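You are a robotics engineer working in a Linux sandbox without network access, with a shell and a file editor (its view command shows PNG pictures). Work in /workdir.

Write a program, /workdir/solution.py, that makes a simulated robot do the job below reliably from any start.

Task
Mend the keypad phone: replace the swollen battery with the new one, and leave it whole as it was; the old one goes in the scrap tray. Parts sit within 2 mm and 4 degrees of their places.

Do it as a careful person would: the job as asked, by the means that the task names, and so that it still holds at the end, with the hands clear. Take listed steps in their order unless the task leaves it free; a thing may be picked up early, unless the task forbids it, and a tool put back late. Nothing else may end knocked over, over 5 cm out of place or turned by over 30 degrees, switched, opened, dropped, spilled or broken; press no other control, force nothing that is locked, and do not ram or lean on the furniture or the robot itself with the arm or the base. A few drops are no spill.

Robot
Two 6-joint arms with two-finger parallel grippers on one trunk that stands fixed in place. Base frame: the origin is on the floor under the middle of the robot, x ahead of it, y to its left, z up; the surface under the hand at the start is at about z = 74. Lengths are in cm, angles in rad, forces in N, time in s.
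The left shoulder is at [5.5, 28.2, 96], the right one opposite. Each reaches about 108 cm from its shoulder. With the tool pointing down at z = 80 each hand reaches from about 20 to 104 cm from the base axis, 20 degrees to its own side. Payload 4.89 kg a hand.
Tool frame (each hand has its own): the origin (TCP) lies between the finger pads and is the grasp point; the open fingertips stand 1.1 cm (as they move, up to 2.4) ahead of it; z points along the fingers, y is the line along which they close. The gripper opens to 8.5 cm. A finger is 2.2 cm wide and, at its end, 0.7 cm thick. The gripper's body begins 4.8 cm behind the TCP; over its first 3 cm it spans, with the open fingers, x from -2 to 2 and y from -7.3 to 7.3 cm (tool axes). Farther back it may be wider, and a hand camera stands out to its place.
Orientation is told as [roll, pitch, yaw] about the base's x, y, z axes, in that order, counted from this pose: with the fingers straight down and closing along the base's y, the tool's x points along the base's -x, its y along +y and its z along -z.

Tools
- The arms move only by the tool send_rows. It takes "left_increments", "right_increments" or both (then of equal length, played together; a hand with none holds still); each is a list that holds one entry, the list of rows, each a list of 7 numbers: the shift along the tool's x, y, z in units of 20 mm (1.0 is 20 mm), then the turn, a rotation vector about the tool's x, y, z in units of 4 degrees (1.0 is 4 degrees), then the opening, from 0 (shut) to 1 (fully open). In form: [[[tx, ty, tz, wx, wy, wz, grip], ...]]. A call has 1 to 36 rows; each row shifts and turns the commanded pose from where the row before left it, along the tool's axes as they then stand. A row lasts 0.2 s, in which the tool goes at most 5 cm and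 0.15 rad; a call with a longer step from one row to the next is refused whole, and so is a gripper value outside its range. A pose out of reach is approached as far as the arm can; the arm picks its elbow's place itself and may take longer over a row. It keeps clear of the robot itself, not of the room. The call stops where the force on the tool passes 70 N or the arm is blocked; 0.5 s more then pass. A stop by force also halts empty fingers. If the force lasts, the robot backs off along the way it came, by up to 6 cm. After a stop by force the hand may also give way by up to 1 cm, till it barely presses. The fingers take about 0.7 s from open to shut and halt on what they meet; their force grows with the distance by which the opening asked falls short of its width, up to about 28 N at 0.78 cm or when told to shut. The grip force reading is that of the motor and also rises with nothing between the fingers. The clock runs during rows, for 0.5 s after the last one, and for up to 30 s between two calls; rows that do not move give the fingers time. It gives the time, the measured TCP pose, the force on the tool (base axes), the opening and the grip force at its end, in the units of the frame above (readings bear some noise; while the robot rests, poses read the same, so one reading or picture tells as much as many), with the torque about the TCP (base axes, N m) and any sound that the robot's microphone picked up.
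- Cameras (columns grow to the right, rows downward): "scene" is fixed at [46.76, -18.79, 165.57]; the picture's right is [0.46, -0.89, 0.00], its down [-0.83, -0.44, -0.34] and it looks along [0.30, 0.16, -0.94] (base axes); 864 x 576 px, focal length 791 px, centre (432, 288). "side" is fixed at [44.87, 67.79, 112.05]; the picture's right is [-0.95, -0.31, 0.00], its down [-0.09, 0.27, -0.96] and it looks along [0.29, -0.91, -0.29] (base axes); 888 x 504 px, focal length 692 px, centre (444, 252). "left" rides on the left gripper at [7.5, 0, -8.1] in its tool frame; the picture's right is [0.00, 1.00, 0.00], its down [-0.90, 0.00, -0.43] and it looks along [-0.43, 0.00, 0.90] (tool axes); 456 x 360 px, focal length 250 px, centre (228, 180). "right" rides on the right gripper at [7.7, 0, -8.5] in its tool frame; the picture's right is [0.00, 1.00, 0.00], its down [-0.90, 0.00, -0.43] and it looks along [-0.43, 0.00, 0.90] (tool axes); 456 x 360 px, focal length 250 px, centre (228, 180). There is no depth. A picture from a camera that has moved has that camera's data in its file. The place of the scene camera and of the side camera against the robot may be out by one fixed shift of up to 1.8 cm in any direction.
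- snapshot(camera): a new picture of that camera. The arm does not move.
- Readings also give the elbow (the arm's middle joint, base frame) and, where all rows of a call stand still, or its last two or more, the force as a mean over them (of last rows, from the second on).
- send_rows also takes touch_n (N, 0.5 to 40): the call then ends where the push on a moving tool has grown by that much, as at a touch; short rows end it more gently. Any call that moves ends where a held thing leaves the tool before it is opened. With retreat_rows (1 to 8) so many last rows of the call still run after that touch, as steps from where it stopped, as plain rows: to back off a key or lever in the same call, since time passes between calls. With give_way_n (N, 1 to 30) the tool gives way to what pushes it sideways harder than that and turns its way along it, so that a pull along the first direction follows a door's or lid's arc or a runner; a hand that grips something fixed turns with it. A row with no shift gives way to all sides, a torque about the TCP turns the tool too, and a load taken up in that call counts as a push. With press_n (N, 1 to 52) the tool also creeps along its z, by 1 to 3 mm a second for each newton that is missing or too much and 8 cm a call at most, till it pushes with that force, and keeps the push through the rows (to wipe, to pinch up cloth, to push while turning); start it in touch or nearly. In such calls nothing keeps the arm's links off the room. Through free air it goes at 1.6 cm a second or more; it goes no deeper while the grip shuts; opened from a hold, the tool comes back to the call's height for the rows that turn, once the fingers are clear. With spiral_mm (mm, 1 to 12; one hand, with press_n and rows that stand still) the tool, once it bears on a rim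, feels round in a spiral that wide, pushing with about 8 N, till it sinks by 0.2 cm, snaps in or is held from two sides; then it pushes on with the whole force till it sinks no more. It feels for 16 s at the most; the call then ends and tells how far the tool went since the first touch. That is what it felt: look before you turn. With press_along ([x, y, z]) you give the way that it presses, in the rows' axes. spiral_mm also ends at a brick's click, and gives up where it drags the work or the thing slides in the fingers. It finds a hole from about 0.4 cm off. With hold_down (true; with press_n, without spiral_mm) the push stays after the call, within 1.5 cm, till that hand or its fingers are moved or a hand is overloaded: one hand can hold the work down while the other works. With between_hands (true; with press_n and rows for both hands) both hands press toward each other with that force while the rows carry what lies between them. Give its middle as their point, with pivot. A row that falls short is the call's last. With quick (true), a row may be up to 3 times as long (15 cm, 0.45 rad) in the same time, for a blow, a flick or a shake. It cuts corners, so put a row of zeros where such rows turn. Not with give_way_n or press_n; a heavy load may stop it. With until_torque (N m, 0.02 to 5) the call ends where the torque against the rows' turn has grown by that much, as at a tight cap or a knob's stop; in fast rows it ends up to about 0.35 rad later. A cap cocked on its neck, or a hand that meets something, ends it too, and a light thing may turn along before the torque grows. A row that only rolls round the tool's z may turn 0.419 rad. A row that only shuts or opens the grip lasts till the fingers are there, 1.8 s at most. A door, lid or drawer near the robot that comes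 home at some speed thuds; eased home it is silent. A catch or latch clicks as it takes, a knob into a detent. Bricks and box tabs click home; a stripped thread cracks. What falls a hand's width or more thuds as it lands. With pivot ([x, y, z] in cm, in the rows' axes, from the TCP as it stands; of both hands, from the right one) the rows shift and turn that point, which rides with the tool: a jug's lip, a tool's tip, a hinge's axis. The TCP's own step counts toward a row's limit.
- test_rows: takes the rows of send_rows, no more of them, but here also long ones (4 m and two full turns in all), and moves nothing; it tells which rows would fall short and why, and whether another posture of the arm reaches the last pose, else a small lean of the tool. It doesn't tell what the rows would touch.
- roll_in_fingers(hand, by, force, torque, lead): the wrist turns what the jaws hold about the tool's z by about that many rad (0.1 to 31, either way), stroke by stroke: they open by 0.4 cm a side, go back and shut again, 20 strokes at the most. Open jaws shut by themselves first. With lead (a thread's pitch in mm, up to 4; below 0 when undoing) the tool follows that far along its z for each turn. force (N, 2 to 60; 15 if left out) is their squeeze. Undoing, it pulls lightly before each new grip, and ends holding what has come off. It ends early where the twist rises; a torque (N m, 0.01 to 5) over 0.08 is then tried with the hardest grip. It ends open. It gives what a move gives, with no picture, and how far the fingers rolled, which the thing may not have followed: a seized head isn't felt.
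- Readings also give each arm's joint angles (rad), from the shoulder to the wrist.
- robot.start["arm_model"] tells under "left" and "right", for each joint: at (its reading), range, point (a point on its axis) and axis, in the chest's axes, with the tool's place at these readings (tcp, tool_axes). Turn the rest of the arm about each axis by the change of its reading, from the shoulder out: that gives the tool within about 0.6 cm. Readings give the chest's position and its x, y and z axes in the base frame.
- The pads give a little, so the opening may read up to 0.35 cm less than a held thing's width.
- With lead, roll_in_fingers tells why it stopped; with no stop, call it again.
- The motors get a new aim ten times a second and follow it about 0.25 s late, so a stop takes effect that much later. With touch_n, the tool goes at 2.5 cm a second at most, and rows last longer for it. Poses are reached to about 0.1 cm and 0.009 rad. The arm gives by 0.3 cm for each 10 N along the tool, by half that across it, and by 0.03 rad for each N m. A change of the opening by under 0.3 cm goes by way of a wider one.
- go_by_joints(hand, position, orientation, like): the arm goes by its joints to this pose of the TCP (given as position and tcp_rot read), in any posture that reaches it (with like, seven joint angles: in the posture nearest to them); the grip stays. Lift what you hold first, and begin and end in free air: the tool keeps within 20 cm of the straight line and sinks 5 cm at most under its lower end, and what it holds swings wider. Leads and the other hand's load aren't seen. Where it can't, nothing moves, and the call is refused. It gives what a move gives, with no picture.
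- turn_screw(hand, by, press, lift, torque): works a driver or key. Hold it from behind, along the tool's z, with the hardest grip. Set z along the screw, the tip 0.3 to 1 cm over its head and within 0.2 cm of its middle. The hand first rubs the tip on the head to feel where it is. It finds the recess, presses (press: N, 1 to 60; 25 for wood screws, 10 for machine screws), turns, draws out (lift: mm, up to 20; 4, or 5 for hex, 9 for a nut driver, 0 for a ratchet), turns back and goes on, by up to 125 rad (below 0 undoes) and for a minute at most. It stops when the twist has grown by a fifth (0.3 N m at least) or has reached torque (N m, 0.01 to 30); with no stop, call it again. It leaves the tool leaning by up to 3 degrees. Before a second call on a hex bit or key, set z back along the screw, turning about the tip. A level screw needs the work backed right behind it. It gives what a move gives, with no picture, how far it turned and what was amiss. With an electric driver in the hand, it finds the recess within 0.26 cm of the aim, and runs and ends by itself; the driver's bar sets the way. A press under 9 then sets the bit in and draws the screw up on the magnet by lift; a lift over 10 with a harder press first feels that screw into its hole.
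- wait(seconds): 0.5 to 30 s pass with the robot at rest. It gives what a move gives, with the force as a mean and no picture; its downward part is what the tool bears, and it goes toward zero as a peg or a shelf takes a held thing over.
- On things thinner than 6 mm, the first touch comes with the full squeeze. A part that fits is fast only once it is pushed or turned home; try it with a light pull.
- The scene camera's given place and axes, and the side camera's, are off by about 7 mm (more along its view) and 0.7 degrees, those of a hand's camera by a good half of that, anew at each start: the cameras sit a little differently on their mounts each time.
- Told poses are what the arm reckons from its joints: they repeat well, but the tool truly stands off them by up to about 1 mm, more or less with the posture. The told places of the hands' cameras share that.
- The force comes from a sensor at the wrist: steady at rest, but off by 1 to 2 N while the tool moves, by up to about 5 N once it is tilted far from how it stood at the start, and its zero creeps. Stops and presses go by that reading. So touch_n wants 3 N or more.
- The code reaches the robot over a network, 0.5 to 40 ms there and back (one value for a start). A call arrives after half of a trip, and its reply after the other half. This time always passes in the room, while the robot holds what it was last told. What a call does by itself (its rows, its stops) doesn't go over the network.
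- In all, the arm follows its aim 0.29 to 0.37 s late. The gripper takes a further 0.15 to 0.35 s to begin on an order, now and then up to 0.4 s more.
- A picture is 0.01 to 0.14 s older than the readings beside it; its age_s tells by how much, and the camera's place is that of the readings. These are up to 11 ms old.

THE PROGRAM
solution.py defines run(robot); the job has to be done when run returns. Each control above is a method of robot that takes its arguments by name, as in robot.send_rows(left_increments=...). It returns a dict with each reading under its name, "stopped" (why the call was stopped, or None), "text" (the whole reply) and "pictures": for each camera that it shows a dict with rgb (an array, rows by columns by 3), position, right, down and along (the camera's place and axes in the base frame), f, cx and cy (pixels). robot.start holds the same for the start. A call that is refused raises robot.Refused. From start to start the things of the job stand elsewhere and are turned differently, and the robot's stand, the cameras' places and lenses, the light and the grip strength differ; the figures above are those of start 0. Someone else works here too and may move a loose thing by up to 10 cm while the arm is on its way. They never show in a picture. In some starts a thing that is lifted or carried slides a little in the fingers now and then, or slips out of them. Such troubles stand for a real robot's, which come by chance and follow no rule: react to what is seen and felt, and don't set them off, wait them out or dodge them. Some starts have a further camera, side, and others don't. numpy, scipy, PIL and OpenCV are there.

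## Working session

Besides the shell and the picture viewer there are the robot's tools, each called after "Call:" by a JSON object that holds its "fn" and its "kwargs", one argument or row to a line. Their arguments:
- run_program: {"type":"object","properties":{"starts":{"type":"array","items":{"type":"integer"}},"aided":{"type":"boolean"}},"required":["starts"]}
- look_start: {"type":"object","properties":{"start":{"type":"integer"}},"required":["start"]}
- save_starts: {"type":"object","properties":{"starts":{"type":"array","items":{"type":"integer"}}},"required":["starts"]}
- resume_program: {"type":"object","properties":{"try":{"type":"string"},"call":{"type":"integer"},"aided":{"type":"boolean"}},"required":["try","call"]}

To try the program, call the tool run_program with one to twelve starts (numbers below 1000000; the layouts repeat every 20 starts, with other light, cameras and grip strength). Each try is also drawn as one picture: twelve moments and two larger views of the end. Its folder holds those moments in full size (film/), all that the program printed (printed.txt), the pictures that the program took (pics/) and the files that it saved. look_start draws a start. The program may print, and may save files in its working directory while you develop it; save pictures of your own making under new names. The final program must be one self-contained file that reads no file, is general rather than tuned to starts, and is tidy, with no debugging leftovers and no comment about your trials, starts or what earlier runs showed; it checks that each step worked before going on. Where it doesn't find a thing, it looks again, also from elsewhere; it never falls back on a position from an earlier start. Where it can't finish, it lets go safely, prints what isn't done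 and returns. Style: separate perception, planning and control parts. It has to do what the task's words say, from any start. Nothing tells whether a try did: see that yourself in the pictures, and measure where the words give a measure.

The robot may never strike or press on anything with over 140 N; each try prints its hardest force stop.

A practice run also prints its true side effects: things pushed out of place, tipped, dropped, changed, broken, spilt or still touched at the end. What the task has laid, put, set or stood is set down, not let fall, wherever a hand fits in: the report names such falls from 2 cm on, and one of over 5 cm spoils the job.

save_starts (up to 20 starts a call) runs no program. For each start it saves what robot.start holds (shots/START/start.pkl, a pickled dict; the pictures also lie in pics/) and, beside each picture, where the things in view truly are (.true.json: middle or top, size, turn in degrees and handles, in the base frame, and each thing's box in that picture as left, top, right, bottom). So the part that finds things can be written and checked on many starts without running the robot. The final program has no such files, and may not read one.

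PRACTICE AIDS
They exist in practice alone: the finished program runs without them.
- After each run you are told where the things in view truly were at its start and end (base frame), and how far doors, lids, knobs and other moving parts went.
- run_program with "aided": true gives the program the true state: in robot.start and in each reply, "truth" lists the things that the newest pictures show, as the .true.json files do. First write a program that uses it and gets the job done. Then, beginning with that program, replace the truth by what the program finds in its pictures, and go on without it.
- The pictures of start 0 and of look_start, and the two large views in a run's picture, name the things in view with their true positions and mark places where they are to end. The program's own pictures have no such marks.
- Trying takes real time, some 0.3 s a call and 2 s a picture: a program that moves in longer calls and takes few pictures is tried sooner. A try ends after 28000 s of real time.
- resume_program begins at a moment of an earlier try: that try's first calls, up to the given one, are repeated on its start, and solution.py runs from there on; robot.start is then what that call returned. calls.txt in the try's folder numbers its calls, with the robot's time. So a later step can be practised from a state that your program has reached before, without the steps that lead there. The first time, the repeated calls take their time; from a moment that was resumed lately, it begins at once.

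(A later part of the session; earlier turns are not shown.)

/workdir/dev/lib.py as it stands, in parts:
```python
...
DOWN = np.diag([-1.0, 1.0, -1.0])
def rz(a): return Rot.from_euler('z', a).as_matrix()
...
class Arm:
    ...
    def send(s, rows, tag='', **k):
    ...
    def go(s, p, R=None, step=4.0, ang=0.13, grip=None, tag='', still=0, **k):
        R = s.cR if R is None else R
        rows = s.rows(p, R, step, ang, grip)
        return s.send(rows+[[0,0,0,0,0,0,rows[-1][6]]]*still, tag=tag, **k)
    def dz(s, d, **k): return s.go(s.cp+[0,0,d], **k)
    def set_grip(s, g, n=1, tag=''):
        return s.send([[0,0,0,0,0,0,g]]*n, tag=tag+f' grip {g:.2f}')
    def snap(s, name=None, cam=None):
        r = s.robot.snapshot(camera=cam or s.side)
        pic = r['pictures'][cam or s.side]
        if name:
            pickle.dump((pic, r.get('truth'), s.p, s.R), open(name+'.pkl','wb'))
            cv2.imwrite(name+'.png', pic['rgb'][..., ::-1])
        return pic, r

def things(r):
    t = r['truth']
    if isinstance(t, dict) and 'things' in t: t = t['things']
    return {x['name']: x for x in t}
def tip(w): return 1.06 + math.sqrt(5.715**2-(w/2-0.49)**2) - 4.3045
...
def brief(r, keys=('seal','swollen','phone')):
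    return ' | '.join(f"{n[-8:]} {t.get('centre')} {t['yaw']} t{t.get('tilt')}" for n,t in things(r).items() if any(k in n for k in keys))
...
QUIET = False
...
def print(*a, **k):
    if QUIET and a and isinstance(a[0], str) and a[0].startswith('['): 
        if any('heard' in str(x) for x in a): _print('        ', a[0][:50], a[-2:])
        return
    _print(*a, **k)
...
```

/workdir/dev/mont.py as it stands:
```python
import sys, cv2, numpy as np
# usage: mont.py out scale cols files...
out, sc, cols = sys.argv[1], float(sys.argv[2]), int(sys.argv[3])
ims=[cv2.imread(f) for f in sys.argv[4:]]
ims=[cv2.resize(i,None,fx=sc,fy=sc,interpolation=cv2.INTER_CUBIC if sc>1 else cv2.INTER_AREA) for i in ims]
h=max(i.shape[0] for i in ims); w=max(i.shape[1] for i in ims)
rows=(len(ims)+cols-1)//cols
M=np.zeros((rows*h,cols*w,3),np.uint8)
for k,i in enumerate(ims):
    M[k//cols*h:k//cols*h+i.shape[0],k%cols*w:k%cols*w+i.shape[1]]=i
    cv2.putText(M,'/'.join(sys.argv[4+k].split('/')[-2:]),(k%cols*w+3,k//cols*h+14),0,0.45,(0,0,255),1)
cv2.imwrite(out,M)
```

View /workdir/view/m.png

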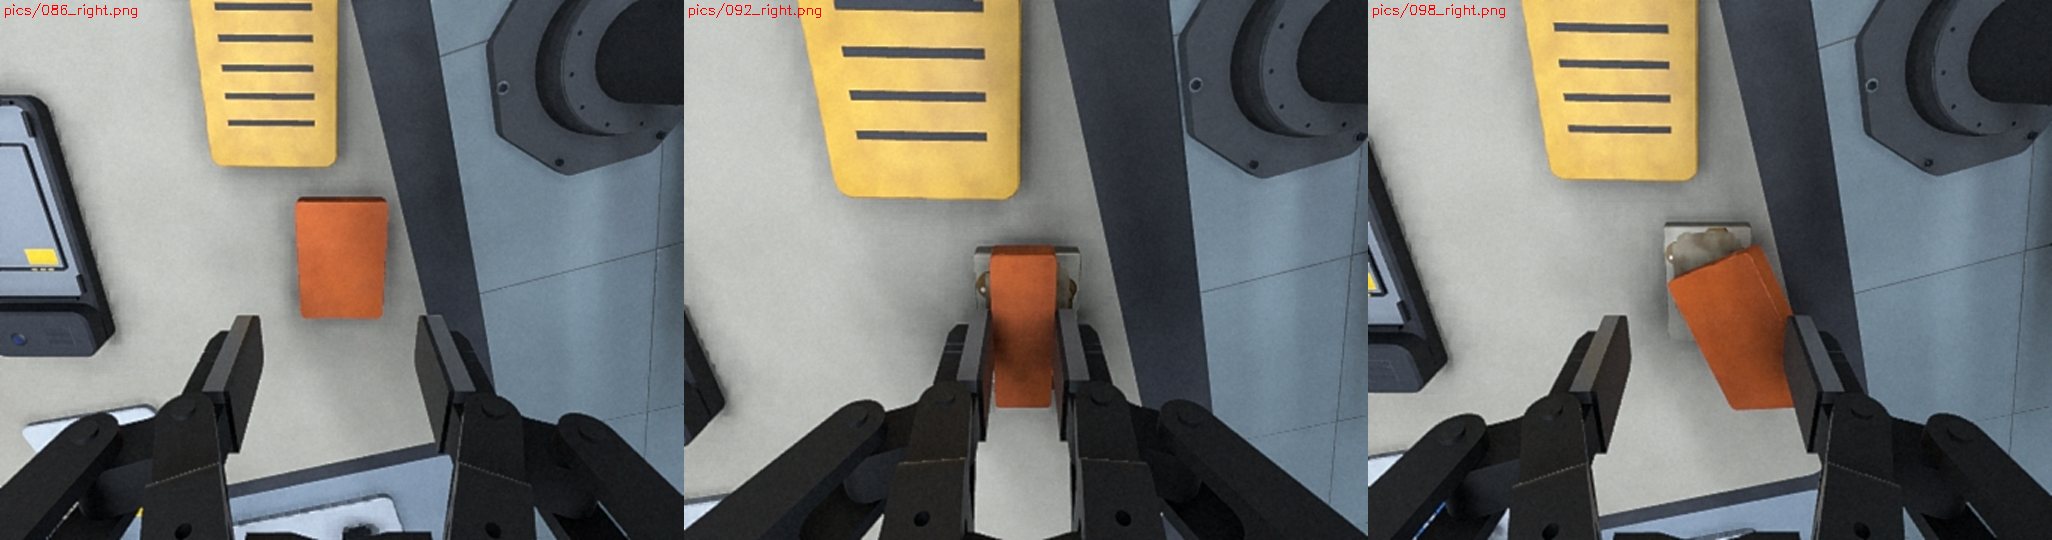

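```bash
cd /workdir && for r in 010 012 013 014; do echo "=== $r"; sed -n '/^def run/,$p' runs/${r}_start0/solution.py; cut -c1-260 runs/${r}_start0/printed.txt | tail -30; done
```

```text
=== 010
def run(robot):
    global QUIET; QUIET = True
    yaw = math.radians(-107)
    a = Arm(robot, 'right')
    sv = np.array([56.0,-2.0,74.4]); k=0
    for (size, dy, ws) in ((4.3, math.pi, (4.1, 3.95, 3.8, 3.6)), (6.3, math.pi/2, (6.0, 5.8,5.6,5.4))):
      for h in (0.15, 0.65):
        for w in ws:
            R = rz(yaw+dy)@DOWN
            a.go([sv[0],sv[1],80], R, grip=(size+1)/8.5)
            a.go([sv[0],sv[1],74+h+tip(w)], R, step=1)
            a.set_grip(w/8.5); w0, g0 = a.width, a.gf
            a.dz(3, step=0.5)
            pic, r = a.snap(f'e{k}'); k+=1
            print(size, h, w, '->', w0, g0, '/', a.width, a.gf, brief(r, ('seal','swollen')))
            up = things(r)['battery seal']['centre'][2] > 76
            if up: a.dz(-2.9, step=0.5)
            a.set_grip((size+1)/8.5); a.dz(4)
            pic, r = a.snap(); t = things(r)['battery seal']; sv = t['centre']; yaw = math.radians(t['yaw'])
            if sv[2] > 74.55 or any('swollen' in n for n in things(r)): print('changed', brief(r)); return
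4.3 0.15 4.1 -> 4.1 0.1 / 4.07 0.1 ery seal [56.0, -2.1, 75.3] -107.0 t0 |  battery [56.0, -2.0, 74.3] -107.0 t0
4.3 0.15 3.95 -> 4.03 0.7 / 4.0 0.0 ery seal [56.1, -2.1, 74.4] -106.0 t0
4.3 0.15 3.8 -> 3.89 1.8 / 3.82 0.1 ery seal [56.1, -2.2, 74.4] -106.0 t0
4.3 0.15 3.6 -> 3.89 6.2 / 3.6 0.1 ery seal [56.2, -2.1, 74.4] -106.0 t0
4.3 0.65 4.1 -> 4.25 2.9 / 4.25 2.9 ery seal [56.3, -2.1, 77.4] -106.0 t1 |  battery [56.2, -2.1, 74.3] -106.0 t0
4.3 0.65 3.95 -> 4.03 0.9 / 4.03 0.6 ery seal [56.3, -2.1, 77.4] -106.0 t0 |  battery [56.2, -2.1, 74.3] -105.0 t0
changed ad phone [70.2, -7.8, 75.0] -107.0 t0 | ery seal [57.9, -3.3, 76.8] -89.0 t58 |  battery [58.9, -3.5, 74.3] -90.0 t0
=== 012
def run(robot):
    global QUIET; QUIET = True
    a = Arm(robot, 'right')
    k = 0
    for (size, dy, ws) in ((4.3, math.pi, (4.1, 3.9, 3.5, 2.8, 0)),):
      for h in (0.25,):
        for w in ws:
            pic, r = a.snap(); t = things(r)['battery seal']; sv = t['centre']; yaw = math.radians(t['yaw'])
            if sv[2] > 74.55: print('changed', brief(r)); return
            R = rz(yaw+dy)@DOWN
            a.go([sv[0],sv[1],80], R, grip=(size+1)/8.5)
            a.go([sv[0],sv[1],74+h+tip(max(w,3))], R, step=1)
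            print('w', w, 'free', seal_w(a.snap()[0], 74.9))
            a.send([[0,0,0.002,0,0,0,w/8.5]])
            for i in range(14):
                pic, r = a.snap(f'w{w}' if i==13 else None); a.take(r)
                print('   ', round(r['clock'],2), a.width, a.gf, a.F, seal_w(pic, 74.9), brief(r,('seal',)))
                import time; time.sleep(0.04 if i < 9 else 0.3)
            a.set_grip((size+1)/8.5); a.dz(4)
w 4.1 free (4.15, 6.36)
Traceback (most recent call last):
  File "solution.py", line 118, in run
    pic, r = a.snap(f'w{w}' if i==13 else None); a.take(r)
                                                 ~~~~~~^^^
  File "solution.py", line 18, in take
    s.p = np.array(r[s.side+'_position'], float)
                   ~^^^^^^^^^^^^^^^^^^^^
KeyError: 'right_position'
=== 013
def run(robot):
    global QUIET; QUIET = True
    import time
    a = Arm(robot, 'right')
    k = 0
    for (size, dy, ws) in ((4.3, math.pi, (4.1, 3.9, 3.5, 2.8, 0)),):
      for h in (0.25,):
        for w in ws:
            pic, r = a.snap(); t = things(r)['battery seal']; sv = t['centre']; yaw = math.radians(t['yaw'])
            if sv[2] > 74.55: print('changed', brief(r)); return
            R = rz(yaw+dy)@DOWN
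            a.go([sv[0],sv[1],80], R, grip=(size+1)/8.5)
            a.go([sv[0],sv[1],74+h+tip(max(w,3))], R, step=1)
            print('w', w, 'free', seal_w(a.snap()[0], 74.9))
            r = a.send([[0,0,0.002,0,0,0,w/8.5]]); print('  ', r['clock'], a.width, a.gf)
            L = []
            for i in range(14):
                pic, r = a.snap(f'w{w}' if i==13 else None)
                L.append(seal_w(pic, 74.9)[0])
                time.sleep(0.04)
            print('  ', L); L = []
            for i in range(8):
                r = robot.wait(seconds=0.5); a.take(r); L.append((a.width, a.gf, seal_w(a.snap()[0], 74.9)[0]))
            print('  ', r['clock'], L)
            a.set_grip((size+1)/8.5); a.dz(4)
    print(r.keys())
w 4.1 free (4.15, 6.36)
   145.8 4.21 1.3
   [4.17, 4.13, 4.09, 4.1, 4.12, 4.15, 4.12, 4.09, 4.12, 4.13, 4.1, 4.11, 4.11, 4.11]
   154.8 [(4.18, 0.5, 4.1), (4.21, 0.9, 4.13), (4.18, 0.5, 4.09), (4.18, 1.1, 4.13), (4.21, 1.9, 4.2), (4.21, 1.2, 4.15), (4.18, 0.8, 4.09), (4.18, 1.0, 4.09)]
w 3.9 free (4.13, 6.36)
   160.4 4.0 0.8
   [3.99, 3.99, 3.98, 3.98, 3.99, 3.97, 3.98, 3.99, 3.87, 3.99, 3.91, 4.0, 3.96, 4.01]
   169.4 [(4.03, 1.1, 3.99), (4.0, 0.6, 3.99), (4.03, 0.8, 4.01), (4.0, 1.5, 3.99), (4.03, 1.2, 4.0), (4.0, 0.9, 4.01), (4.0, 1.2, 4.0), (4.0, 0.9, 3.97)]
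w 3.5 free (4.17, 6.38)
   175.0 3.53 1.5
   [3.55, 3.55, 3.51, 3.49, 3.53, 3.56, 3.51, 3.46, 3.49, 3.52, 3.51, 3.47, 3.55, 3.52]
   184.0 [(3.56, 1.1, 3.52), (3.56, 0.8, 3.54), (3.53, 0.8, 3.53), (3.53, 1.0, 3.46), (3.53, 1.7, 3.48), (3.53, 0.9, 3.54), (3.53, 1.5, 3.48), (3.53, 1.2, 3.55)]
w 2.8 free (4.14, 6.36)
   189.8 2.95 3.4
   [2.92, 2.91, 2.81, 2.95, 2.81, 2.96, 2.94, 2.96, 2.92, 2.95, 2.9, 2.96, 2.86, 2.82]
   198.8 [(2.95, 3.1, 2.94), (2.95, 3.1, 2.85), (2.95, 3.3, 2.92), (2.95, 3.0, 2.92), (2.95, 3.1, 2.96), (2.95, 3.5, 2.9), (2.95, 2.9, 2.9), (2.95, 3.2, 2.89)]
w 0 free (4.14, 6.36)
   205.2 2.09 28.3
   [1.99, 2.0, 1.99, 1.99, 1.99, 1.99, 1.99, 1.99, 1.99, 2.0, 1.99, 1.98, 1.98, 1.99]
   214.2 [(2.09, 28.0, 2.0), (2.09, 27.6, 2.0), (2.09, 27.8, 1.99), (2.09, 27.7, 2.0), (2.09, 27.6, 1.98), (2.09, 28.1, 1.99), (2.09, 27.8, 1.98), (2.09, 27.7, 1.99)]
dict_keys(['stopped', 'text', 'clock', 'left_position', 'left_tcp_rot', 'left_force', 'left_mean force', 'left_ft_torque', 'left_grip_width', 'left_grip_force', 'left_joint angles', 'left_elbow', 'right_position', 'right_tcp_rot', 'right_force', 'right_mean fo
=== 014
def run(robot):
    global QUIET; QUIET = True
    a = Arm(robot, 'right')
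    k = 0
    a.dz(4)
    for (w, h, lift, wait) in [(4.1,0.12,1.2,0),(4.1,0.12,1.2,1),(4.0,0.12,1.2,0),(4.0,0.12,1.2,1),(4.1,0.12,2,0),(4.1,0.4,1.2,0),(4.0,0.4,1.2,0),(4.15,0.12,1.2,0)]:
        pic, r = a.snap(); t = things(r)['battery seal']; sv = np.array(t['centre']); yaw = math.radians(t['yaw'])
        print('TRY', w, h, lift, wait, brief(r))
        if abs(sv[2]-75.45) > 0.2: return
        R = rz(yaw+math.pi)@DOWN
        a.go([sv[0],sv[1],80], R, grip=5.3/8.5)
        a.go([sv[0],sv[1],75+h+tip(w)], R, step=1)
        a.set_grip(w/8.5); L = [(a.width, a.gf)]
        z0 = a.cp[2]
        a.send([[0,0,-lift/2,0,0,0,w/8.5]]+[[0,0,-0.01,0,0,0,w/8.5]]*wait+[[0,0,-0.01,0,0,0,0]]*4); L.append((a.width, a.gf))
        pic, r = a.snap(f'e{k}'); k+=1
        t = things(r).get('battery seal')
        print('    ', L, 'tip', round(a.p[2]-tip(a.width),2), t and t['foot_top_z'], brief(r))
        if a.width > 1 and a.width < 3:
            a.go([sv[0],sv[1],a.cp[2]-(t['foot_top_z'][0]-75.7)], step=0.5)
            a.set_grip(4.5/8.5)
            pic, r = a.snap(); print('     released', brief(r))
        elif a.width >= 3:
            a.go([sv[0],sv[1],z0+0.1], step=0.5)
        a.set_grip(5.5/8.5); a.dz(3)
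        pic, r = a.snap(); print('     open', brief(r))
        a.set_grip(0.2)
        a.go([sv[0],sv[1],76.3+tip(1.7)])
        a.dz(-1, step=0.1, touch_n=8); print('     pressed at', round(a.p[2]-tip(a.width),2))
        a.dz(4, grip=0.2); a.set_grip(5.3/8.5)
     open ad phone [70.4, -7.9, 75.0] -107.0 t0 | ery seal [70.0, -9.3, 75.4] -107.0 t0
     pressed at 75.89
TRY 4.1 0.12 1.2 1 ad phone [70.4, -7.9, 75.0] -107.0 t0 | ery seal [69.9, -9.3, 75.4] -107.0 t0
     [(4.07, 0.5), (0.0, 18.2)] tip 76.18 [75.0, 75.9] ad phone [70.2, -8.0, 75.0] -107.0 t0 | ery seal [69.8, -9.3, 75.4] -107.0 t0
     open ad phone [70.2, -8.0, 75.0] -107.0 t0 | ery seal [69.8, -9.3, 75.4] -107.0 t0
     pressed at 75.85
TRY 4.0 0.12 1.2 0 ad phone [69.0, -9.0, 75.0] -114.0 t0 | ery seal [68.5, -10.3, 75.4] -114.0 t0
     [(4.03, 0.4), (0.0, 22.7)] tip 76.16 [75.0, 75.9] ad phone [69.0, -9.1, 75.0] -114.0 t0 | ery seal [68.4, -10.4, 75.4] -114.0 t0
     open ad phone [69.0, -9.1, 75.0] -114.0 t0 | ery seal [68.4, -10.4, 75.4] -114.0 t0
     pressed at 75.88
TRY 4.0 0.12 1.2 1 ad phone [68.6, -9.0, 75.0] -114.0 t0 | ery seal [68.0, -10.3, 75.4] -114.0 t0
     [(4.07, 0.4), (0.0, 19.6)] tip 76.17 [75.0, 75.9] ad phone [68.6, -9.0, 75.0] -114.0 t0 | ery seal [68.0, -10.3, 75.4] -114.0 t0
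     open ad phone [68.6, -9.0, 75.0] -114.0 t0 | ery seal [68.0, -10.3, 75.4] -114.0 t0
     pressed at 75.88
TRY 4.1 0.12 2 0 ad phone [68.5, -9.0, 75.0] -114.0 t0 | ery seal [68.0, -10.3, 75.4] -114.0 t0
     [(4.18, 1.0), (0.0, 15.3)] tip 76.9 [75.0, 75.9] ad phone [68.5, -9.1, 75.0] -114.0 t0 | ery seal [67.9, -10.4, 75.4] -114.0 t0
     open ad phone [68.5, -9.1, 75.0] -114.0 t0 | ery seal [67.9, -10.4, 75.4] -114.0 t0
     pressed at 75.87
TRY 4.1 0.4 1.2 0 ad phone [68.4, -9.2, 75.0] -114.0 t0 | ery seal [67.8, -10.4, 75.4] -114.0 t0
     [(4.1, 0.8), (0.0, 17.0)] tip 76.52 [75.0, 75.9] ad phone [68.3, -9.2, 75.0] -114.0 t0 | ery seal [67.8, -10.4, 75.4] -114.0 t0
     open ad phone [68.3, -9.2, 75.0] -114.0 t0 | ery seal [67.8, -10.4, 75.4] -114.0 t0
     pressed at 75.86
TRY 4.0 0.4 1.2 0 ad phone [68.3, -9.4, 75.0] -114.0 t0 | ery seal [67.8, -10.7, 75.4] -114.0 t0
     [(4.0, 0.4), (0.0, 22.3)] tip 76.44 [75.0, 75.9] ad phone [68.3, -9.5, 75.0] -114.0 t0 | ery seal [67.7, -10.7, 75.4] -114.0 t0
     open ad phone [68.3, -9.5, 75.0] -114.0 t0 | ery seal [67.7, -10.7, 75.4] -114.0 t0
     pressed at 75.88
TRY 4.15 0.12 1.2 0 ad phone [67.0, -10.3, 75.0] -120.0 t0 | ery seal [66.3, -11.5, 75.4] -120.0 t0
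     [(4.25, 0.6), (0.0, 22.4)] tip 76.18 [75.0, 75.9] ad phone [67.0, -10.3, 75.0] -120.0 t0 | ery seal [66.3, -11.5, 75.4] -120.0 t0
     open ad phone [67.0, -10.3, 75.0] -120.0 t0 | ery seal [66.3, -11.5, 75.4] -120.0 t0
     pressed at 75.87
```

```bash
cd /workdir && cat > dev/ex12.py <<'EOF'
def run(robot):
    global QUIET; QUIET = True
    a = Arm(robot, 'right'); a.grip = 0
    K = ('seal','swollen')
    pic, r = a.snap(); t = things(r)['battery seal']; b = things(r)['swollen battery']['centre']
    print(a.p, a.width, brief(r, K)); print(t)
    r = a.go(a.cp+[b[0]-t['centre'][0], b[1]-t['centre'][1], 74.7-t['foot_top_z'][0]], step=0.5)
    print('reply truth', brief(r, K))
    pic, r = a.snap('a0'); print(a.p, a.width, brief(r, K))
    r = a.set_grip(4.5/8.5); print('reply truth', brief(r, K))
    pic, r = a.snap('a1'); print(a.p, a.width, a.gf, brief(r, K))
    r = a.set_grip(5.3/8.5)
    pic, r = a.snap('a2'); print(a.p, a.width, a.gf, brief(r, K))
    for i in range(4):
        a.dz(0.75)
        pic, r = a.snap(f'b{i}'); print(a.p, a.width, a.gf, a.F, brief(r, K))
    a.snap('s', 'side')
EOF
cat dev/lib.py dev/ex12.py > solution.py
```

```text
(no output)
```

Call:
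{"fn": "resume_program", "kwargs": {
  "try": "015_start0",
  "call": 92,
  "aided": true
}}

```text
refused: call: 1 to 78 in that try
```

Call:
{"fn": "resume_program", "kwargs": {
  "try": "015_start0",
  "call": 73,
  "aided": true
}}

```text
start 0: the program ran to its end; ended at 104 s after 16 calls; force stops 0; side effects: kp seal is still touched; picture: runs/016_start0/film.png
truly, at the start (base frame, cm): keypad phone middle [70.4, -7.8, 75.0], turned -107.0 degrees; new battery middle [75.0, 8.5, 75.6], turned -95.0 degrees; yellow back cover middle [70.0, -9.2, 75.5], turned -107.0 degrees; scrap top [77.5, -27.0, 74.4], turned -90.0 degrees; winding rod middle [80.6, 26.9, 79.2], turned -90.0 degrees; chuck body middle [67.5, 27.0, 75.4], turned -90.0 degrees; ball bearing middle [61.2, 27.0, 75.5], turned -90.0 degrees; tool housing middle [80.5, 20.0, 79.0], turned -90.0 degrees; collet middle [67.5, 20.0, 75.1], turned -90.0 degrees; knurled chuck nut middle [74.0, 23.5, 75.3], turned -90.0 degrees; nose piece middle [61.2, 20.0, 75.6], turned -90.0 degrees; grey parts board middle [71.0, 23.5, 75.4], turned -90.0 degrees; battery board middle [75.0, 8.5, 74.6], turned -95.0 degrees; scrap tray middle [77.5, -27.0, 75.2], turned -90.0 degrees; gearbox middle [80.5, 50.0, 76.6], turned -90.0 degrees; leaflet middle [98.4, 38.5, 87.3], turned -90.0 degrees
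truly, at the end (base frame, cm): keypad phone middle [70.2, -7.8, 75.0], turned -107.0 degrees; new battery middle [75.0, 8.5, 75.6], turned -95.0 degrees; battery seal middle [54.5, -0.9, 76.8], turned -89.0 degrees; yellow back cover middle [56.0, -11.9, 74.5], turned -107.0 degrees; swollen battery middle [55.8, -2.0, 74.3], turned -106.0 degrees; scrap top [77.5, -27.0, 74.4], turned -90.0 degrees; tool housing middle [80.5, 20.0, 79.0], turned -90.0 degrees; battery board middle [75.0, 8.5, 74.6], turned -95.0 degrees; collet middle [67.5, 20.0, 75.1], turned -90.0 degrees; knurled chuck nut middle [74.0, 23.5, 75.3], turned -90.0 degrees; winding rod middle [80.6, 26.9, 79.2], turned -90.0 degrees; nose piece middle [61.2, 20.0, 75.6], turned -90.0 degrees; grey parts board middle [71.0, 23.5, 75.4], turned -90.0 degrees; chuck body middle [67.5, 27.0, 75.4], turned -90.0 degrees; ball bearing middle [61.2, 27.0, 75.5], turned -90.0 degrees; scrap tray middle [77.5, -27.0, 75.2], turned -90.0 degrees
[56.06 -2.04 77.5 ] 2.09 ery seal [56.1, -2.0, 75.1] -107.0 t0 |  battery [55.9, -2.0, 74.3] -107.0 t0
{'name': 'battery seal', 'centre': [56.1, -2.0, 75.1], 'size': [6.3, 4.3, 0.9], 'yaw': -107.0, 'tilt': 0, 'foot_top_z': [74.6, 75.5]}
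reply truth ery seal [55.8, -2.0, 75.1] -107.0 t0 |  battery [55.7, -2.0, 74.3] -107.0 t0
[55.8  -2.06 77.49] 2.09 ery seal [55.8, -2.0, 75.1] -107.0 t0 |  battery [55.7, -2.0, 74.3] -107.0 t0
reply truth ery seal [54.4, -1.6, 76.8] -104.0 t77 |  battery [55.8, -2.0, 74.3] -107.0 t0
[55.8  -2.06 77.54] 4.54 0.0 ery seal [54.4, -1.6, 76.8] -104.0 t77 |  battery [55.8, -2.0, 74.3] -107.0 t0
[55.79 -2.07 77.55] 5.33 0.2 ery seal [54.4, -1.4, 76.8] -96.0 t69 |  battery [55.8, -2.0, 74.3] -106.0 t0
[55.8  -2.06 78.24] 5.33 0.0 [-0.1 -1.  -0.3] ery seal [55.0, -1.1, 75.5] -85.0 t8 |  battery [55.8, -2.0, 74.3] -106.0 t0
[55.8  -2.06 79.06] 5.33 0.0 [ 0.4 -0.4 -0.3] ery seal [54.9, -1.1, 76.0] -86.0 t16 |  battery [55.8, -2.0, 74.3] -106.0 t0
[55.77 -2.07 79.76] 5.33 0.0 [ 0.  -0.2 -0.2] ery seal [54.8, -1.0, 76.4] -87.0 t24 |  battery [55.8, -2.0, 74.3] -106.0 t0
[55.8  -2.07 80.51] 5.33 0.0 [ 0.2 -0.3 -0.4] ery seal [54.5, -0.9, 76.8] -89.0 t33 |  battery [55.8, -2.0, 74.3] -106.0 t0
```

```bash
cd /workdir && d=runs/016_start0; python3 dev/mont.py view/m.png 1.0 4 $d/a0.png $d/a1.png $d/a2.png $d/b0.png $d/b1.png $d/b2.png $d/b3.png
```

```text
(no output)
```

View /workdir/view/m.png

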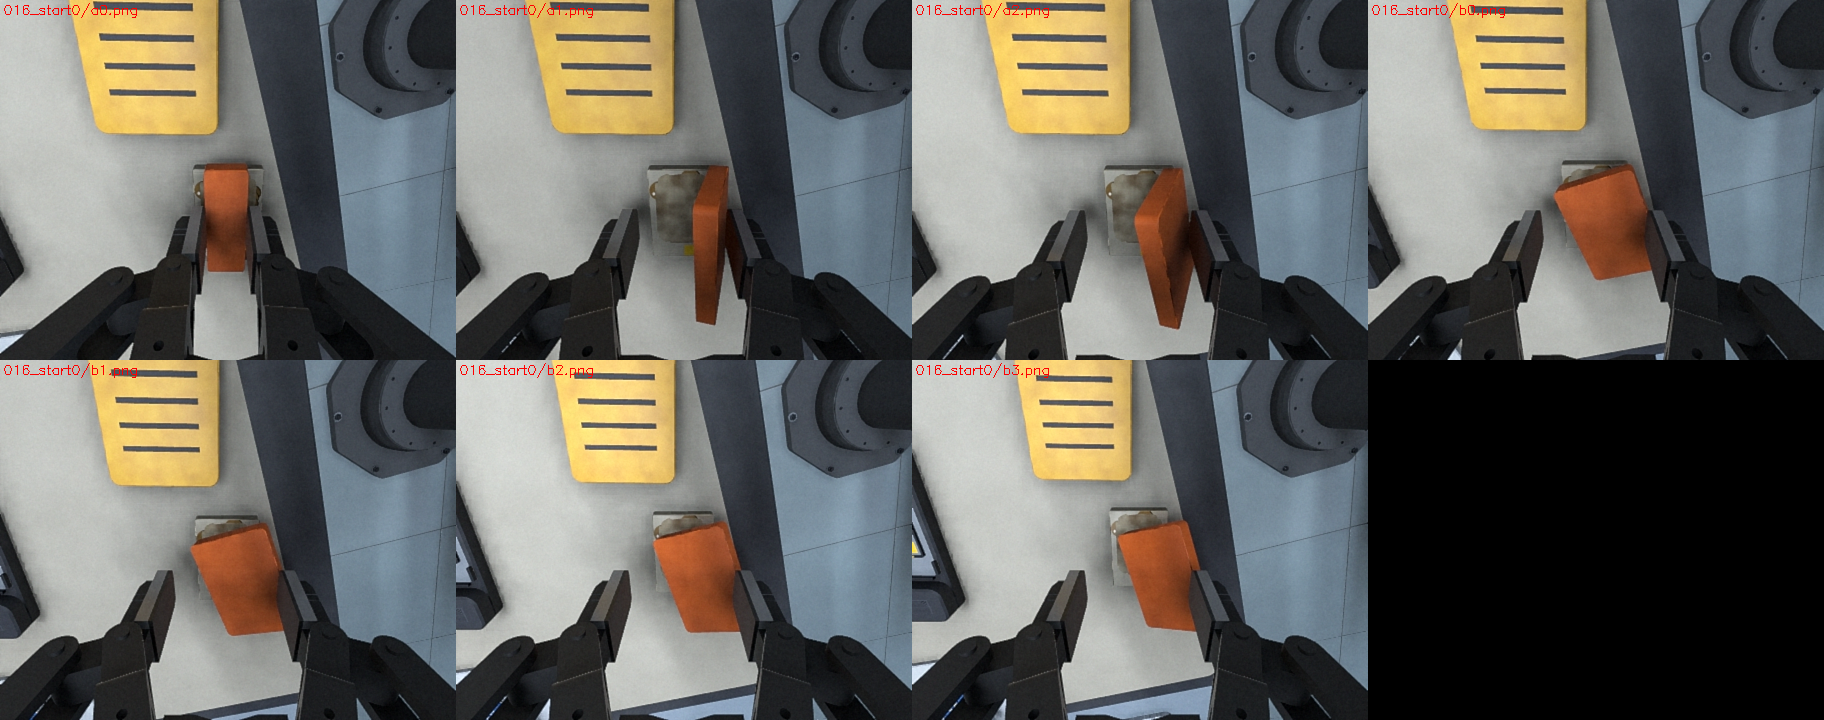

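```bash
cd /workdir && tail -3 runs/016_start0/calls.txt; cat > dev/ex13.py <<'EOF'
def run(robot):
    global QUIET; QUIET = True
    a = Arm(robot, 'right')
    K = ('seal','swollen')
    pic, r = a.snap()
    for i in range(3):
        r = robot.wait(seconds=2); print('wait', brief(r, K))
    for i in range(5):
        r = a.dz(1); print(a.p, a.width, a.gf, a.F, brief(r, K))
    a.snap('h'); a.snap('s', 'side')
    for i in range(3):
        r = robot.wait(seconds=5); print('wait', brief(r, K))
    r = a.set_grip(1); print(a.p, a.width, a.gf, a.F, brief(r, K))
    a.snap('h2')
    print(r['text'])
EOF
cat dev/lib.py dev/ex13.py > solution.py
```

```text
87 103.7 s send_rows
88 103.7 s snapshot
89 103.7 s snapshot
```

Call:
{"fn": "resume_program", "kwargs": {
  "try": "016_start0",
  "call": 88,
  "aided": true
}}

```text
start 0: the program ran to its end; ended at 133 s after 16 calls; force stops 0; side effects: kp seal is still touched; picture: runs/017_start0/film.png
truly, at the start (base frame, cm): keypad phone middle [70.4, -7.8, 75.0], turned -107.0 degrees; new battery middle [75.0, 8.5, 75.6], turned -95.0 degrees; yellow back cover middle [70.0, -9.2, 75.5], turned -107.0 degrees; scrap top [77.5, -27.0, 74.4], turned -90.0 degrees; winding rod middle [80.6, 26.9, 79.2], turned -90.0 degrees; chuck body middle [67.5, 27.0, 75.4], turned -90.0 degrees; ball bearing middle [61.2, 27.0, 75.5], turned -90.0 degrees; tool housing middle [80.5, 20.0, 79.0], turned -90.0 degrees; collet middle [67.5, 20.0, 75.1], turned -90.0 degrees; knurled chuck nut middle [74.0, 23.5, 75.3], turned -90.0 degrees; nose piece middle [61.2, 20.0, 75.6], turned -90.0 degrees; grey parts board middle [71.0, 23.5, 75.4], turned -90.0 degrees; battery board middle [75.0,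 8.5, 74.6], turned -95.0 degrees; scrap tray middle [77.5, -27.0, 75.2], turned -90.0 degrees; gearbox middle [80.5, 50.0, 76.6], turned -90.0 degrees; leaflet middle [98.4, 38.5, 87.3], turned -90.0 degrees
truly, at the end (base frame, cm): keypad phone middle [70.2, -7.8, 75.0], turned -107.0 degrees; new battery middle [75.0, 8.5, 75.6], turned -95.0 degrees; battery seal middle [51.3, 0.3, 82.0], turned -110.0 degrees; yellow back cover middle [56.0, -11.9, 74.5], turned -107.0 degrees; swollen battery middle [55.8, -2.0, 74.3], turned -106.0 degrees; scrap top [77.5, -27.0, 74.4], turned -90.0 degrees; tool housing middle [80.5, 20.0, 79.0], turned -90.0 degrees; battery board middle [75.0, 8.5, 74.6], turned -95.0 degrees; collet middle [67.5, 20.0, 75.1], turned -90.0 degrees; knurled chuck nut middle [74.0, 23.5, 75.3], turned -90.0 degrees; winding rod middle [80.6, 26.9, 79.2], turned -90.0 degrees; nose piece middle [61.2, 20.0, 75.6], turned -90.0 degrees; grey parts board middle [71.0, 23.5, 75.4], turned -90.0 degrees; chuck body middle [67.5, 27.0, 75.4], turned -90.0 degrees; ball bearing middle [61.2, 27.0, 75.5], turned -90.0 degrees; scrap tray middle [77.5, -27.0, 75.2], turned -90.0 degrees
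wait ery seal [54.5, -0.9, 76.8] -89.0 t33 |  battery [55.8, -2.0, 74.3] -106.0 t0
wait ery seal [54.5, -0.9, 76.8] -89.0 t33 |  battery [55.8, -2.0, 74.3] -106.0 t0
wait ery seal [54.5, -0.9, 76.8] -89.0 t33 |  battery [55.8, -2.0, 74.3] -106.0 t0
[55.76 -2.08 81.51] 5.33 0.1 [ 0.  -0.3  0. ] ery seal [54.0, -0.7, 77.4] -93.0 t49 |  battery [55.8, -2.0, 74.3] -106.0 t0
[55.82 -2.05 82.56] 5.33 0.0 [ 0.1 -0.5 -0.5] ery seal [53.6, -0.3, 78.2] -110.0 t64 |  battery [55.8, -2.0, 74.3] -106.0 t0
[55.83 -2.06 83.57] 5.33 0.0 [-0.2 -0.7 -0.1] ery seal [52.8, -0.1, 79.1] -102.0 t84 |  battery [55.8, -2.0, 74.3] -106.0 t0
[55.83 -2.05 84.51] 5.33 0.0 [ 0.1 -0.1  0. ] ery seal [52.4, 0.2, 80.1] -109.0 t94 |  battery [55.8, -2.0, 74.3] -106.0 t0
[55.82 -2.06 85.5 ] 5.33 0.0 [ 0.  -0.2  0. ] ery seal [52.4, 0.2, 81.1] -109.0 t94 |  battery [55.8, -2.0, 74.3] -106.0 t0
wait ery seal [52.7, 0.1, 81.0] -111.0 t86 |  battery [55.8, -2.0, 74.3] -106.0 t0
wait ery seal [52.7, 0.0, 81.0] -112.0 t86 |  battery [55.8, -2.0, 74.3] -106.0 t0
wait ery seal [52.9, 0.0, 81.0] -114.0 t82 |  battery [55.8, -2.0, 74.3] -106.0 t0
[55.82 -2.06 85.49] 8.53 0.0 [ 0.12 -0.54 -0.11] ery seal [51.4, 0.3, 82.0] -110.0 t80 |  battery [55.8, -2.0, 74.3] -106.0 t0
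clock: 133.4
left_position: [72.08, 12.64, 94.72]
left_tcp_rot: [0.002, -0.384, -1.867]
left_force: [2.6, 1.2, -1.1]
left_mean force: [2.42, 1.21, -0.7]
left_ft_torque: [-0.2, 0.4, -0.09]
left_grip_width: 1.33
left_grip_force: 0.2
left_joint angles: [0.105, 0.59, 0.0, 1.328, 1.843, 1.194, -1.777]
left_elbow: [29.5, 38.82, 131.31]
right_position: [55.82, -2.06, 85.49]
right_tcp_rot: [0.002, -0.003, 1.278]
right_force: [-0.1, -0.3, -0.3]
right_mean force: [0.12, -0.54, -0.11]
right_ft_torque: [0.04, -0.01, -0.01]
right_grip_width: 8.53
right_grip_force: 0.0
right_joint angles: [0.463, 0.513, 0.0, 1.695, 2.21, 1.567, -0.815]
right_elbow: [24.41, -32.0, 133.0]
right joints allow a turn about the tool's z of: [3.84, -2.094]
chest position: [-0.0, -0.02, 96.0]
chest axes: [[1.0, 0.0, 0.0], [0.0, 1.0, 0.0], [0.0, 0.0, 1.0]]
```

```bash
cd /workdir && d=runs/017_start0; python3 - <<'EOF'
import cv2
d='runs/017_start0/'
a=cv2.imread(d+'h.png'); b=cv2.imread(d+'h2.png'); s=cv2.imread(d+'s.png')
import numpy as np, pickle
pic=pickle.load(open(d+'s.pkl','rb'))[0]
P=np.array([53,0,82.])-pic['position']
u=int(pic['cx']+pic['f']*(P@pic['right'])/(P@pic['along'])); v=int(pic['cy']+pic['f']*(P@pic['down'])/(P@pic['along']))
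c=cv2.resize(s[v-70:v+70,u-70:u+70],(720,720),interpolation=cv2.INTER_CUBIC)
A=cv2.resize(a[140:360,180:400],(720,720),interpolation=cv2.INTER_CUBIC)
B=cv2.resize(b[140:360,220:440],(720,720),interpolation=cv2.INTER_CUBIC)
cv2.imwrite('view/m.png',np.hstack([A,B,c]))
EOF
```

```text
(no output)
```

View /workdir/view/m.png

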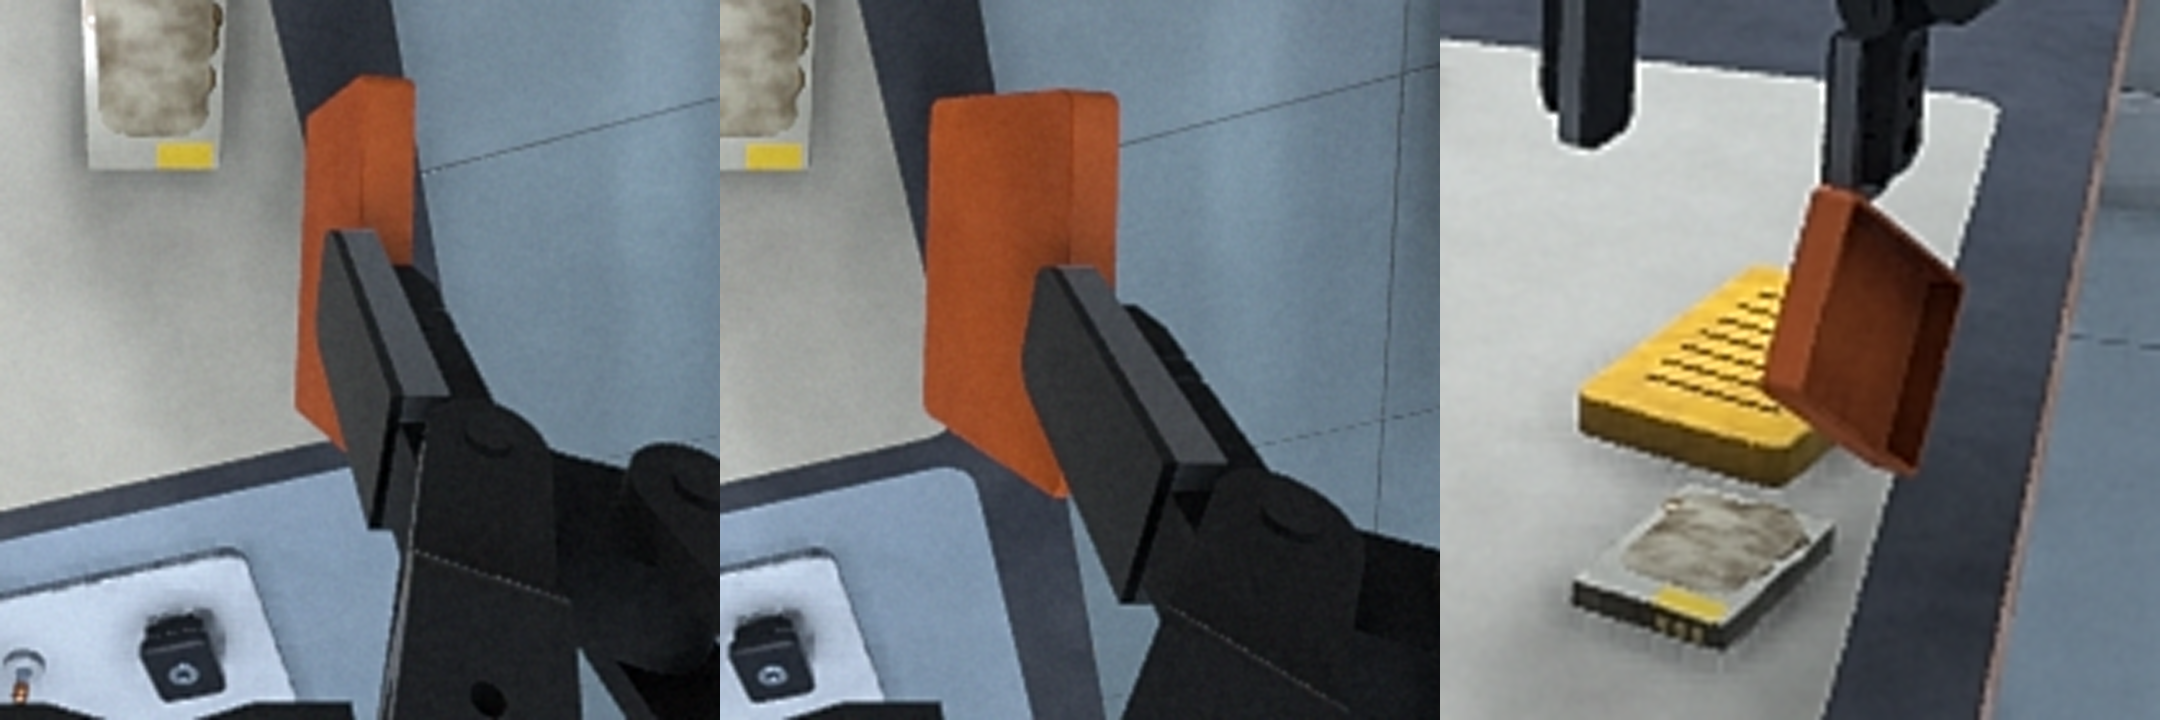

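```bash
cd /workdir && cat > dev/ex14.py <<'EOF'
K = ('seal','swollen')
def pose(r, n):
    t = things(r)[n]; return np.array(t['centre']), math.radians(t['yaw']), t['tilt'], t
def hand_R(a, yaw):
    c = [rz(yaw+k*math.pi)@DOWN for k in (0,1)]
    return min(c, key=lambda R: np.linalg.norm(Rot.from_matrix(R@(rz(1.28)@DOWN).T).as_rotvec()))
def grab(a, h, op=5.5, wexp=3.8):
    s, yaw, tilt, t = pose(a.r, 'battery seal')
    R = hand_R(a, yaw)
    a.go([s[0], s[1], max(a.cp[2], 79)], R, grip=op/8.5)
    a.go([s[0], s[1], 74+h+tip(wexp)], R, step=1.5)
    a.set_grip(0)
def nested(a):
    s, ys, ts, _ = pose(a.r, 'battery seal'); b, yb, tb, _ = pose(a.r, 'swollen battery')
    return ts < 3 and s[2] < 74.56 and np.linalg.norm(s[:2]-b[:2]) < 0.5
def run(robot):
    global QUIET; QUIET = True
    a = Arm(robot, 'right'); a.grip = 0
    pic, r = a.snap(); a.r = r
    A = np.array([57, 5.0])
    for trial in range(14):
        # park alone on the mat
        s, ys, ts, t = pose(a.r, 'battery seal')
        a.dz(1.5); a.go(a.cp+[A[0]-s[0], A[1]-s[1], 0]); s, ys, ts, t = pose(a.r, 'battery seal')
        a.dz(74.05-t['foot_top_z'][0], step=1)
        a.set_grip(1); print(trial, 'parked', brief(a.r, K))
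        a.dz(2); s, ys, ts, t = pose(a.r, 'battery seal')
        if ts > 3 or s[2] > 74.6: print('BAD park', brief(a.r, K)); return
        grab(a, 0.1, wexp=2.1); a.dz(1.5)
        s, ys, ts, t = pose(a.r, 'battery seal'); b, yb, tb, _ = pose(a.r, 'swollen battery')
        print('   regrip', a.width, 'below tips', round(a.p[2]-tip(a.width)-t['foot_top_z'][0],2), brief(a.r, K))
        d = (yb-ys+math.pi/2)%math.pi-math.pi/2
        a.go(a.cp+[b[0]-s[0], b[1]-s[1], 0], rz(d)@a.cR)
        s, ys, ts, t = pose(a.r, 'battery seal')
        a.go(a.cp+[b[0]-s[0], b[1]-s[1], 74.67-t['foot_top_z'][0]], step=1)
        print('   above ', brief(a.r, K))
        a.set_grip(1); print('   release', nested(a), brief(a.r, K))
        a.dz(2)
        if not nested(a): print('BAD seat', brief(a.r, K)); return
        # separate
        grab(a, 0.1); a.dz(1.0, step=1); z0 = a.cp[2]
        for w in (4.05, 4.1, 4.15, 4.2, 4.25):
            a.send([[0,0,-0.005,0,0,0,w/8.5]]*2+[[0,0,-0.005,0,0,0,0]]*3)
            s, ys, ts, t = pose(a.r, 'battery seal')
            print('   sep', w, a.width, 'below tips', round(a.p[2]-tip(a.width)-t['foot_top_z'][0],2), brief(a.r, K))
            if a.width < 1:
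                a.set_grip(5.5/8.5)
                if not nested(a): print('BAD sep'); return
                grab(a, 0.1); a.dz(1.0, step=1)
            elif a.width < 3: break
        else: return
EOF
cat dev/lib.py dev/ex14.py > solution.py
```

```text
(no output)
```

Call:
{"fn": "resume_program", "kwargs": {
  "try": "015_start0",
  "call": 73,
  "aided": true
}}

```text
start 0: the program ran to its end; ended at 130 s after 26 calls; force stops 0; side effects: kp seal is still touched; picture: runs/018_start0/film.png
truly, at the start (base frame, cm): keypad phone middle [70.4, -7.8, 75.0], turned -107.0 degrees; new battery middle [75.0, 8.5, 75.6], turned -95.0 degrees; yellow back cover middle [70.0, -9.2, 75.5], turned -107.0 degrees; scrap top [77.5, -27.0, 74.4], turned -90.0 degrees; winding rod middle [80.6, 26.9, 79.2], turned -90.0 degrees; chuck body middle [67.5, 27.0, 75.4], turned -90.0 degrees; ball bearing middle [61.2, 27.0, 75.5], turned -90.0 degrees; tool housing middle [80.5, 20.0, 79.0], turned -90.0 degrees; collet middle [67.5, 20.0, 75.1], turned -90.0 degrees; knurled chuck nut middle [74.0, 23.5, 75.3], turned -90.0 degrees; nose piece middle [61.2, 20.0, 75.6], turned -90.0 degrees; grey parts board middle [71.0, 23.5, 75.4], turned -90.0 degrees; battery board middle [75.0, 8.5, 74.6], turned -95.0 degrees; scrap tray middle [77.5, -27.0, 75.2], turned -90.0 degrees; gearbox middle [80.5, 50.0, 76.6], turned -90.0 degrees; leaflet middle [98.4, 38.5, 87.3], turned -90.0 degrees
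truly, at the end (base frame, cm): keypad phone middle [70.2, -7.8, 75.0], turned -107.0 degrees; new battery middle [75.0, 8.5, 75.6], turned -95.0 degrees; battery seal middle [57.5, -2.8, 74.7], turned -95.0 degrees; yellow back cover middle [56.0, -11.9, 74.5], turned -107.0 degrees; swollen battery middle [57.3, -2.7, 74.3], turned -95.0 degrees; scrap top [77.5, -27.0, 74.4], turned -90.0 degrees; tool housing middle [80.5, 20.0, 79.0], turned -90.0 degrees; battery board middle [75.0, 8.5, 74.6], turned -95.0 degrees; collet middle [67.5, 20.0, 75.1], turned -90.0 degrees; knurled chuck nut middle [74.0, 23.5, 75.3], turned -90.0 degrees; nose piece middle [61.2, 20.0, 75.6], turned -90.0 degrees; winding rod middle [80.6, 26.9, 79.2], turned -90.0 degrees; grey parts board middle [71.0, 23.5, 75.4], turned -90.0 degrees; chuck body middle [67.5, 27.0, 75.4], turned -90.0 degrees; ball bearing middle [61.2, 27.0, 75.5], turned -90.0 degrees; scrap tray middle [77.5, -27.0, 75.2], turned -90.0 degrees
0 parked ery seal [56.9, 5.0, 74.4] -107.0 t0 |  battery [55.9, -2.0, 74.3] -107.0 t0
   regrip 2.12 below tips 0.14 ery seal [56.9, 5.1, 75.8] -106.0 t0 |  battery [55.9, -2.0, 74.3] -107.0 t0
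   above  ery seal [55.9, -2.0, 75.1] -107.0 t0 |  battery [55.9, -2.0, 74.3] -107.0 t0
   release True ery seal [56.0, -2.0, 74.4] -107.0 t0 |  battery [55.9, -2.0, 74.3] -107.0 t0
   sep 4.05 0.0 below tips 0.93 ery seal [56.1, -2.0, 74.4] -107.0 t0 |  battery [56.0, -2.0, 74.3] -108.0 t0
   sep 4.1 0.0 below tips 0.91 ery seal [55.1, -1.6, 74.5] -112.0 t1 |  battery [55.2, -1.6, 74.3] -112.0 t0
BAD sep
```

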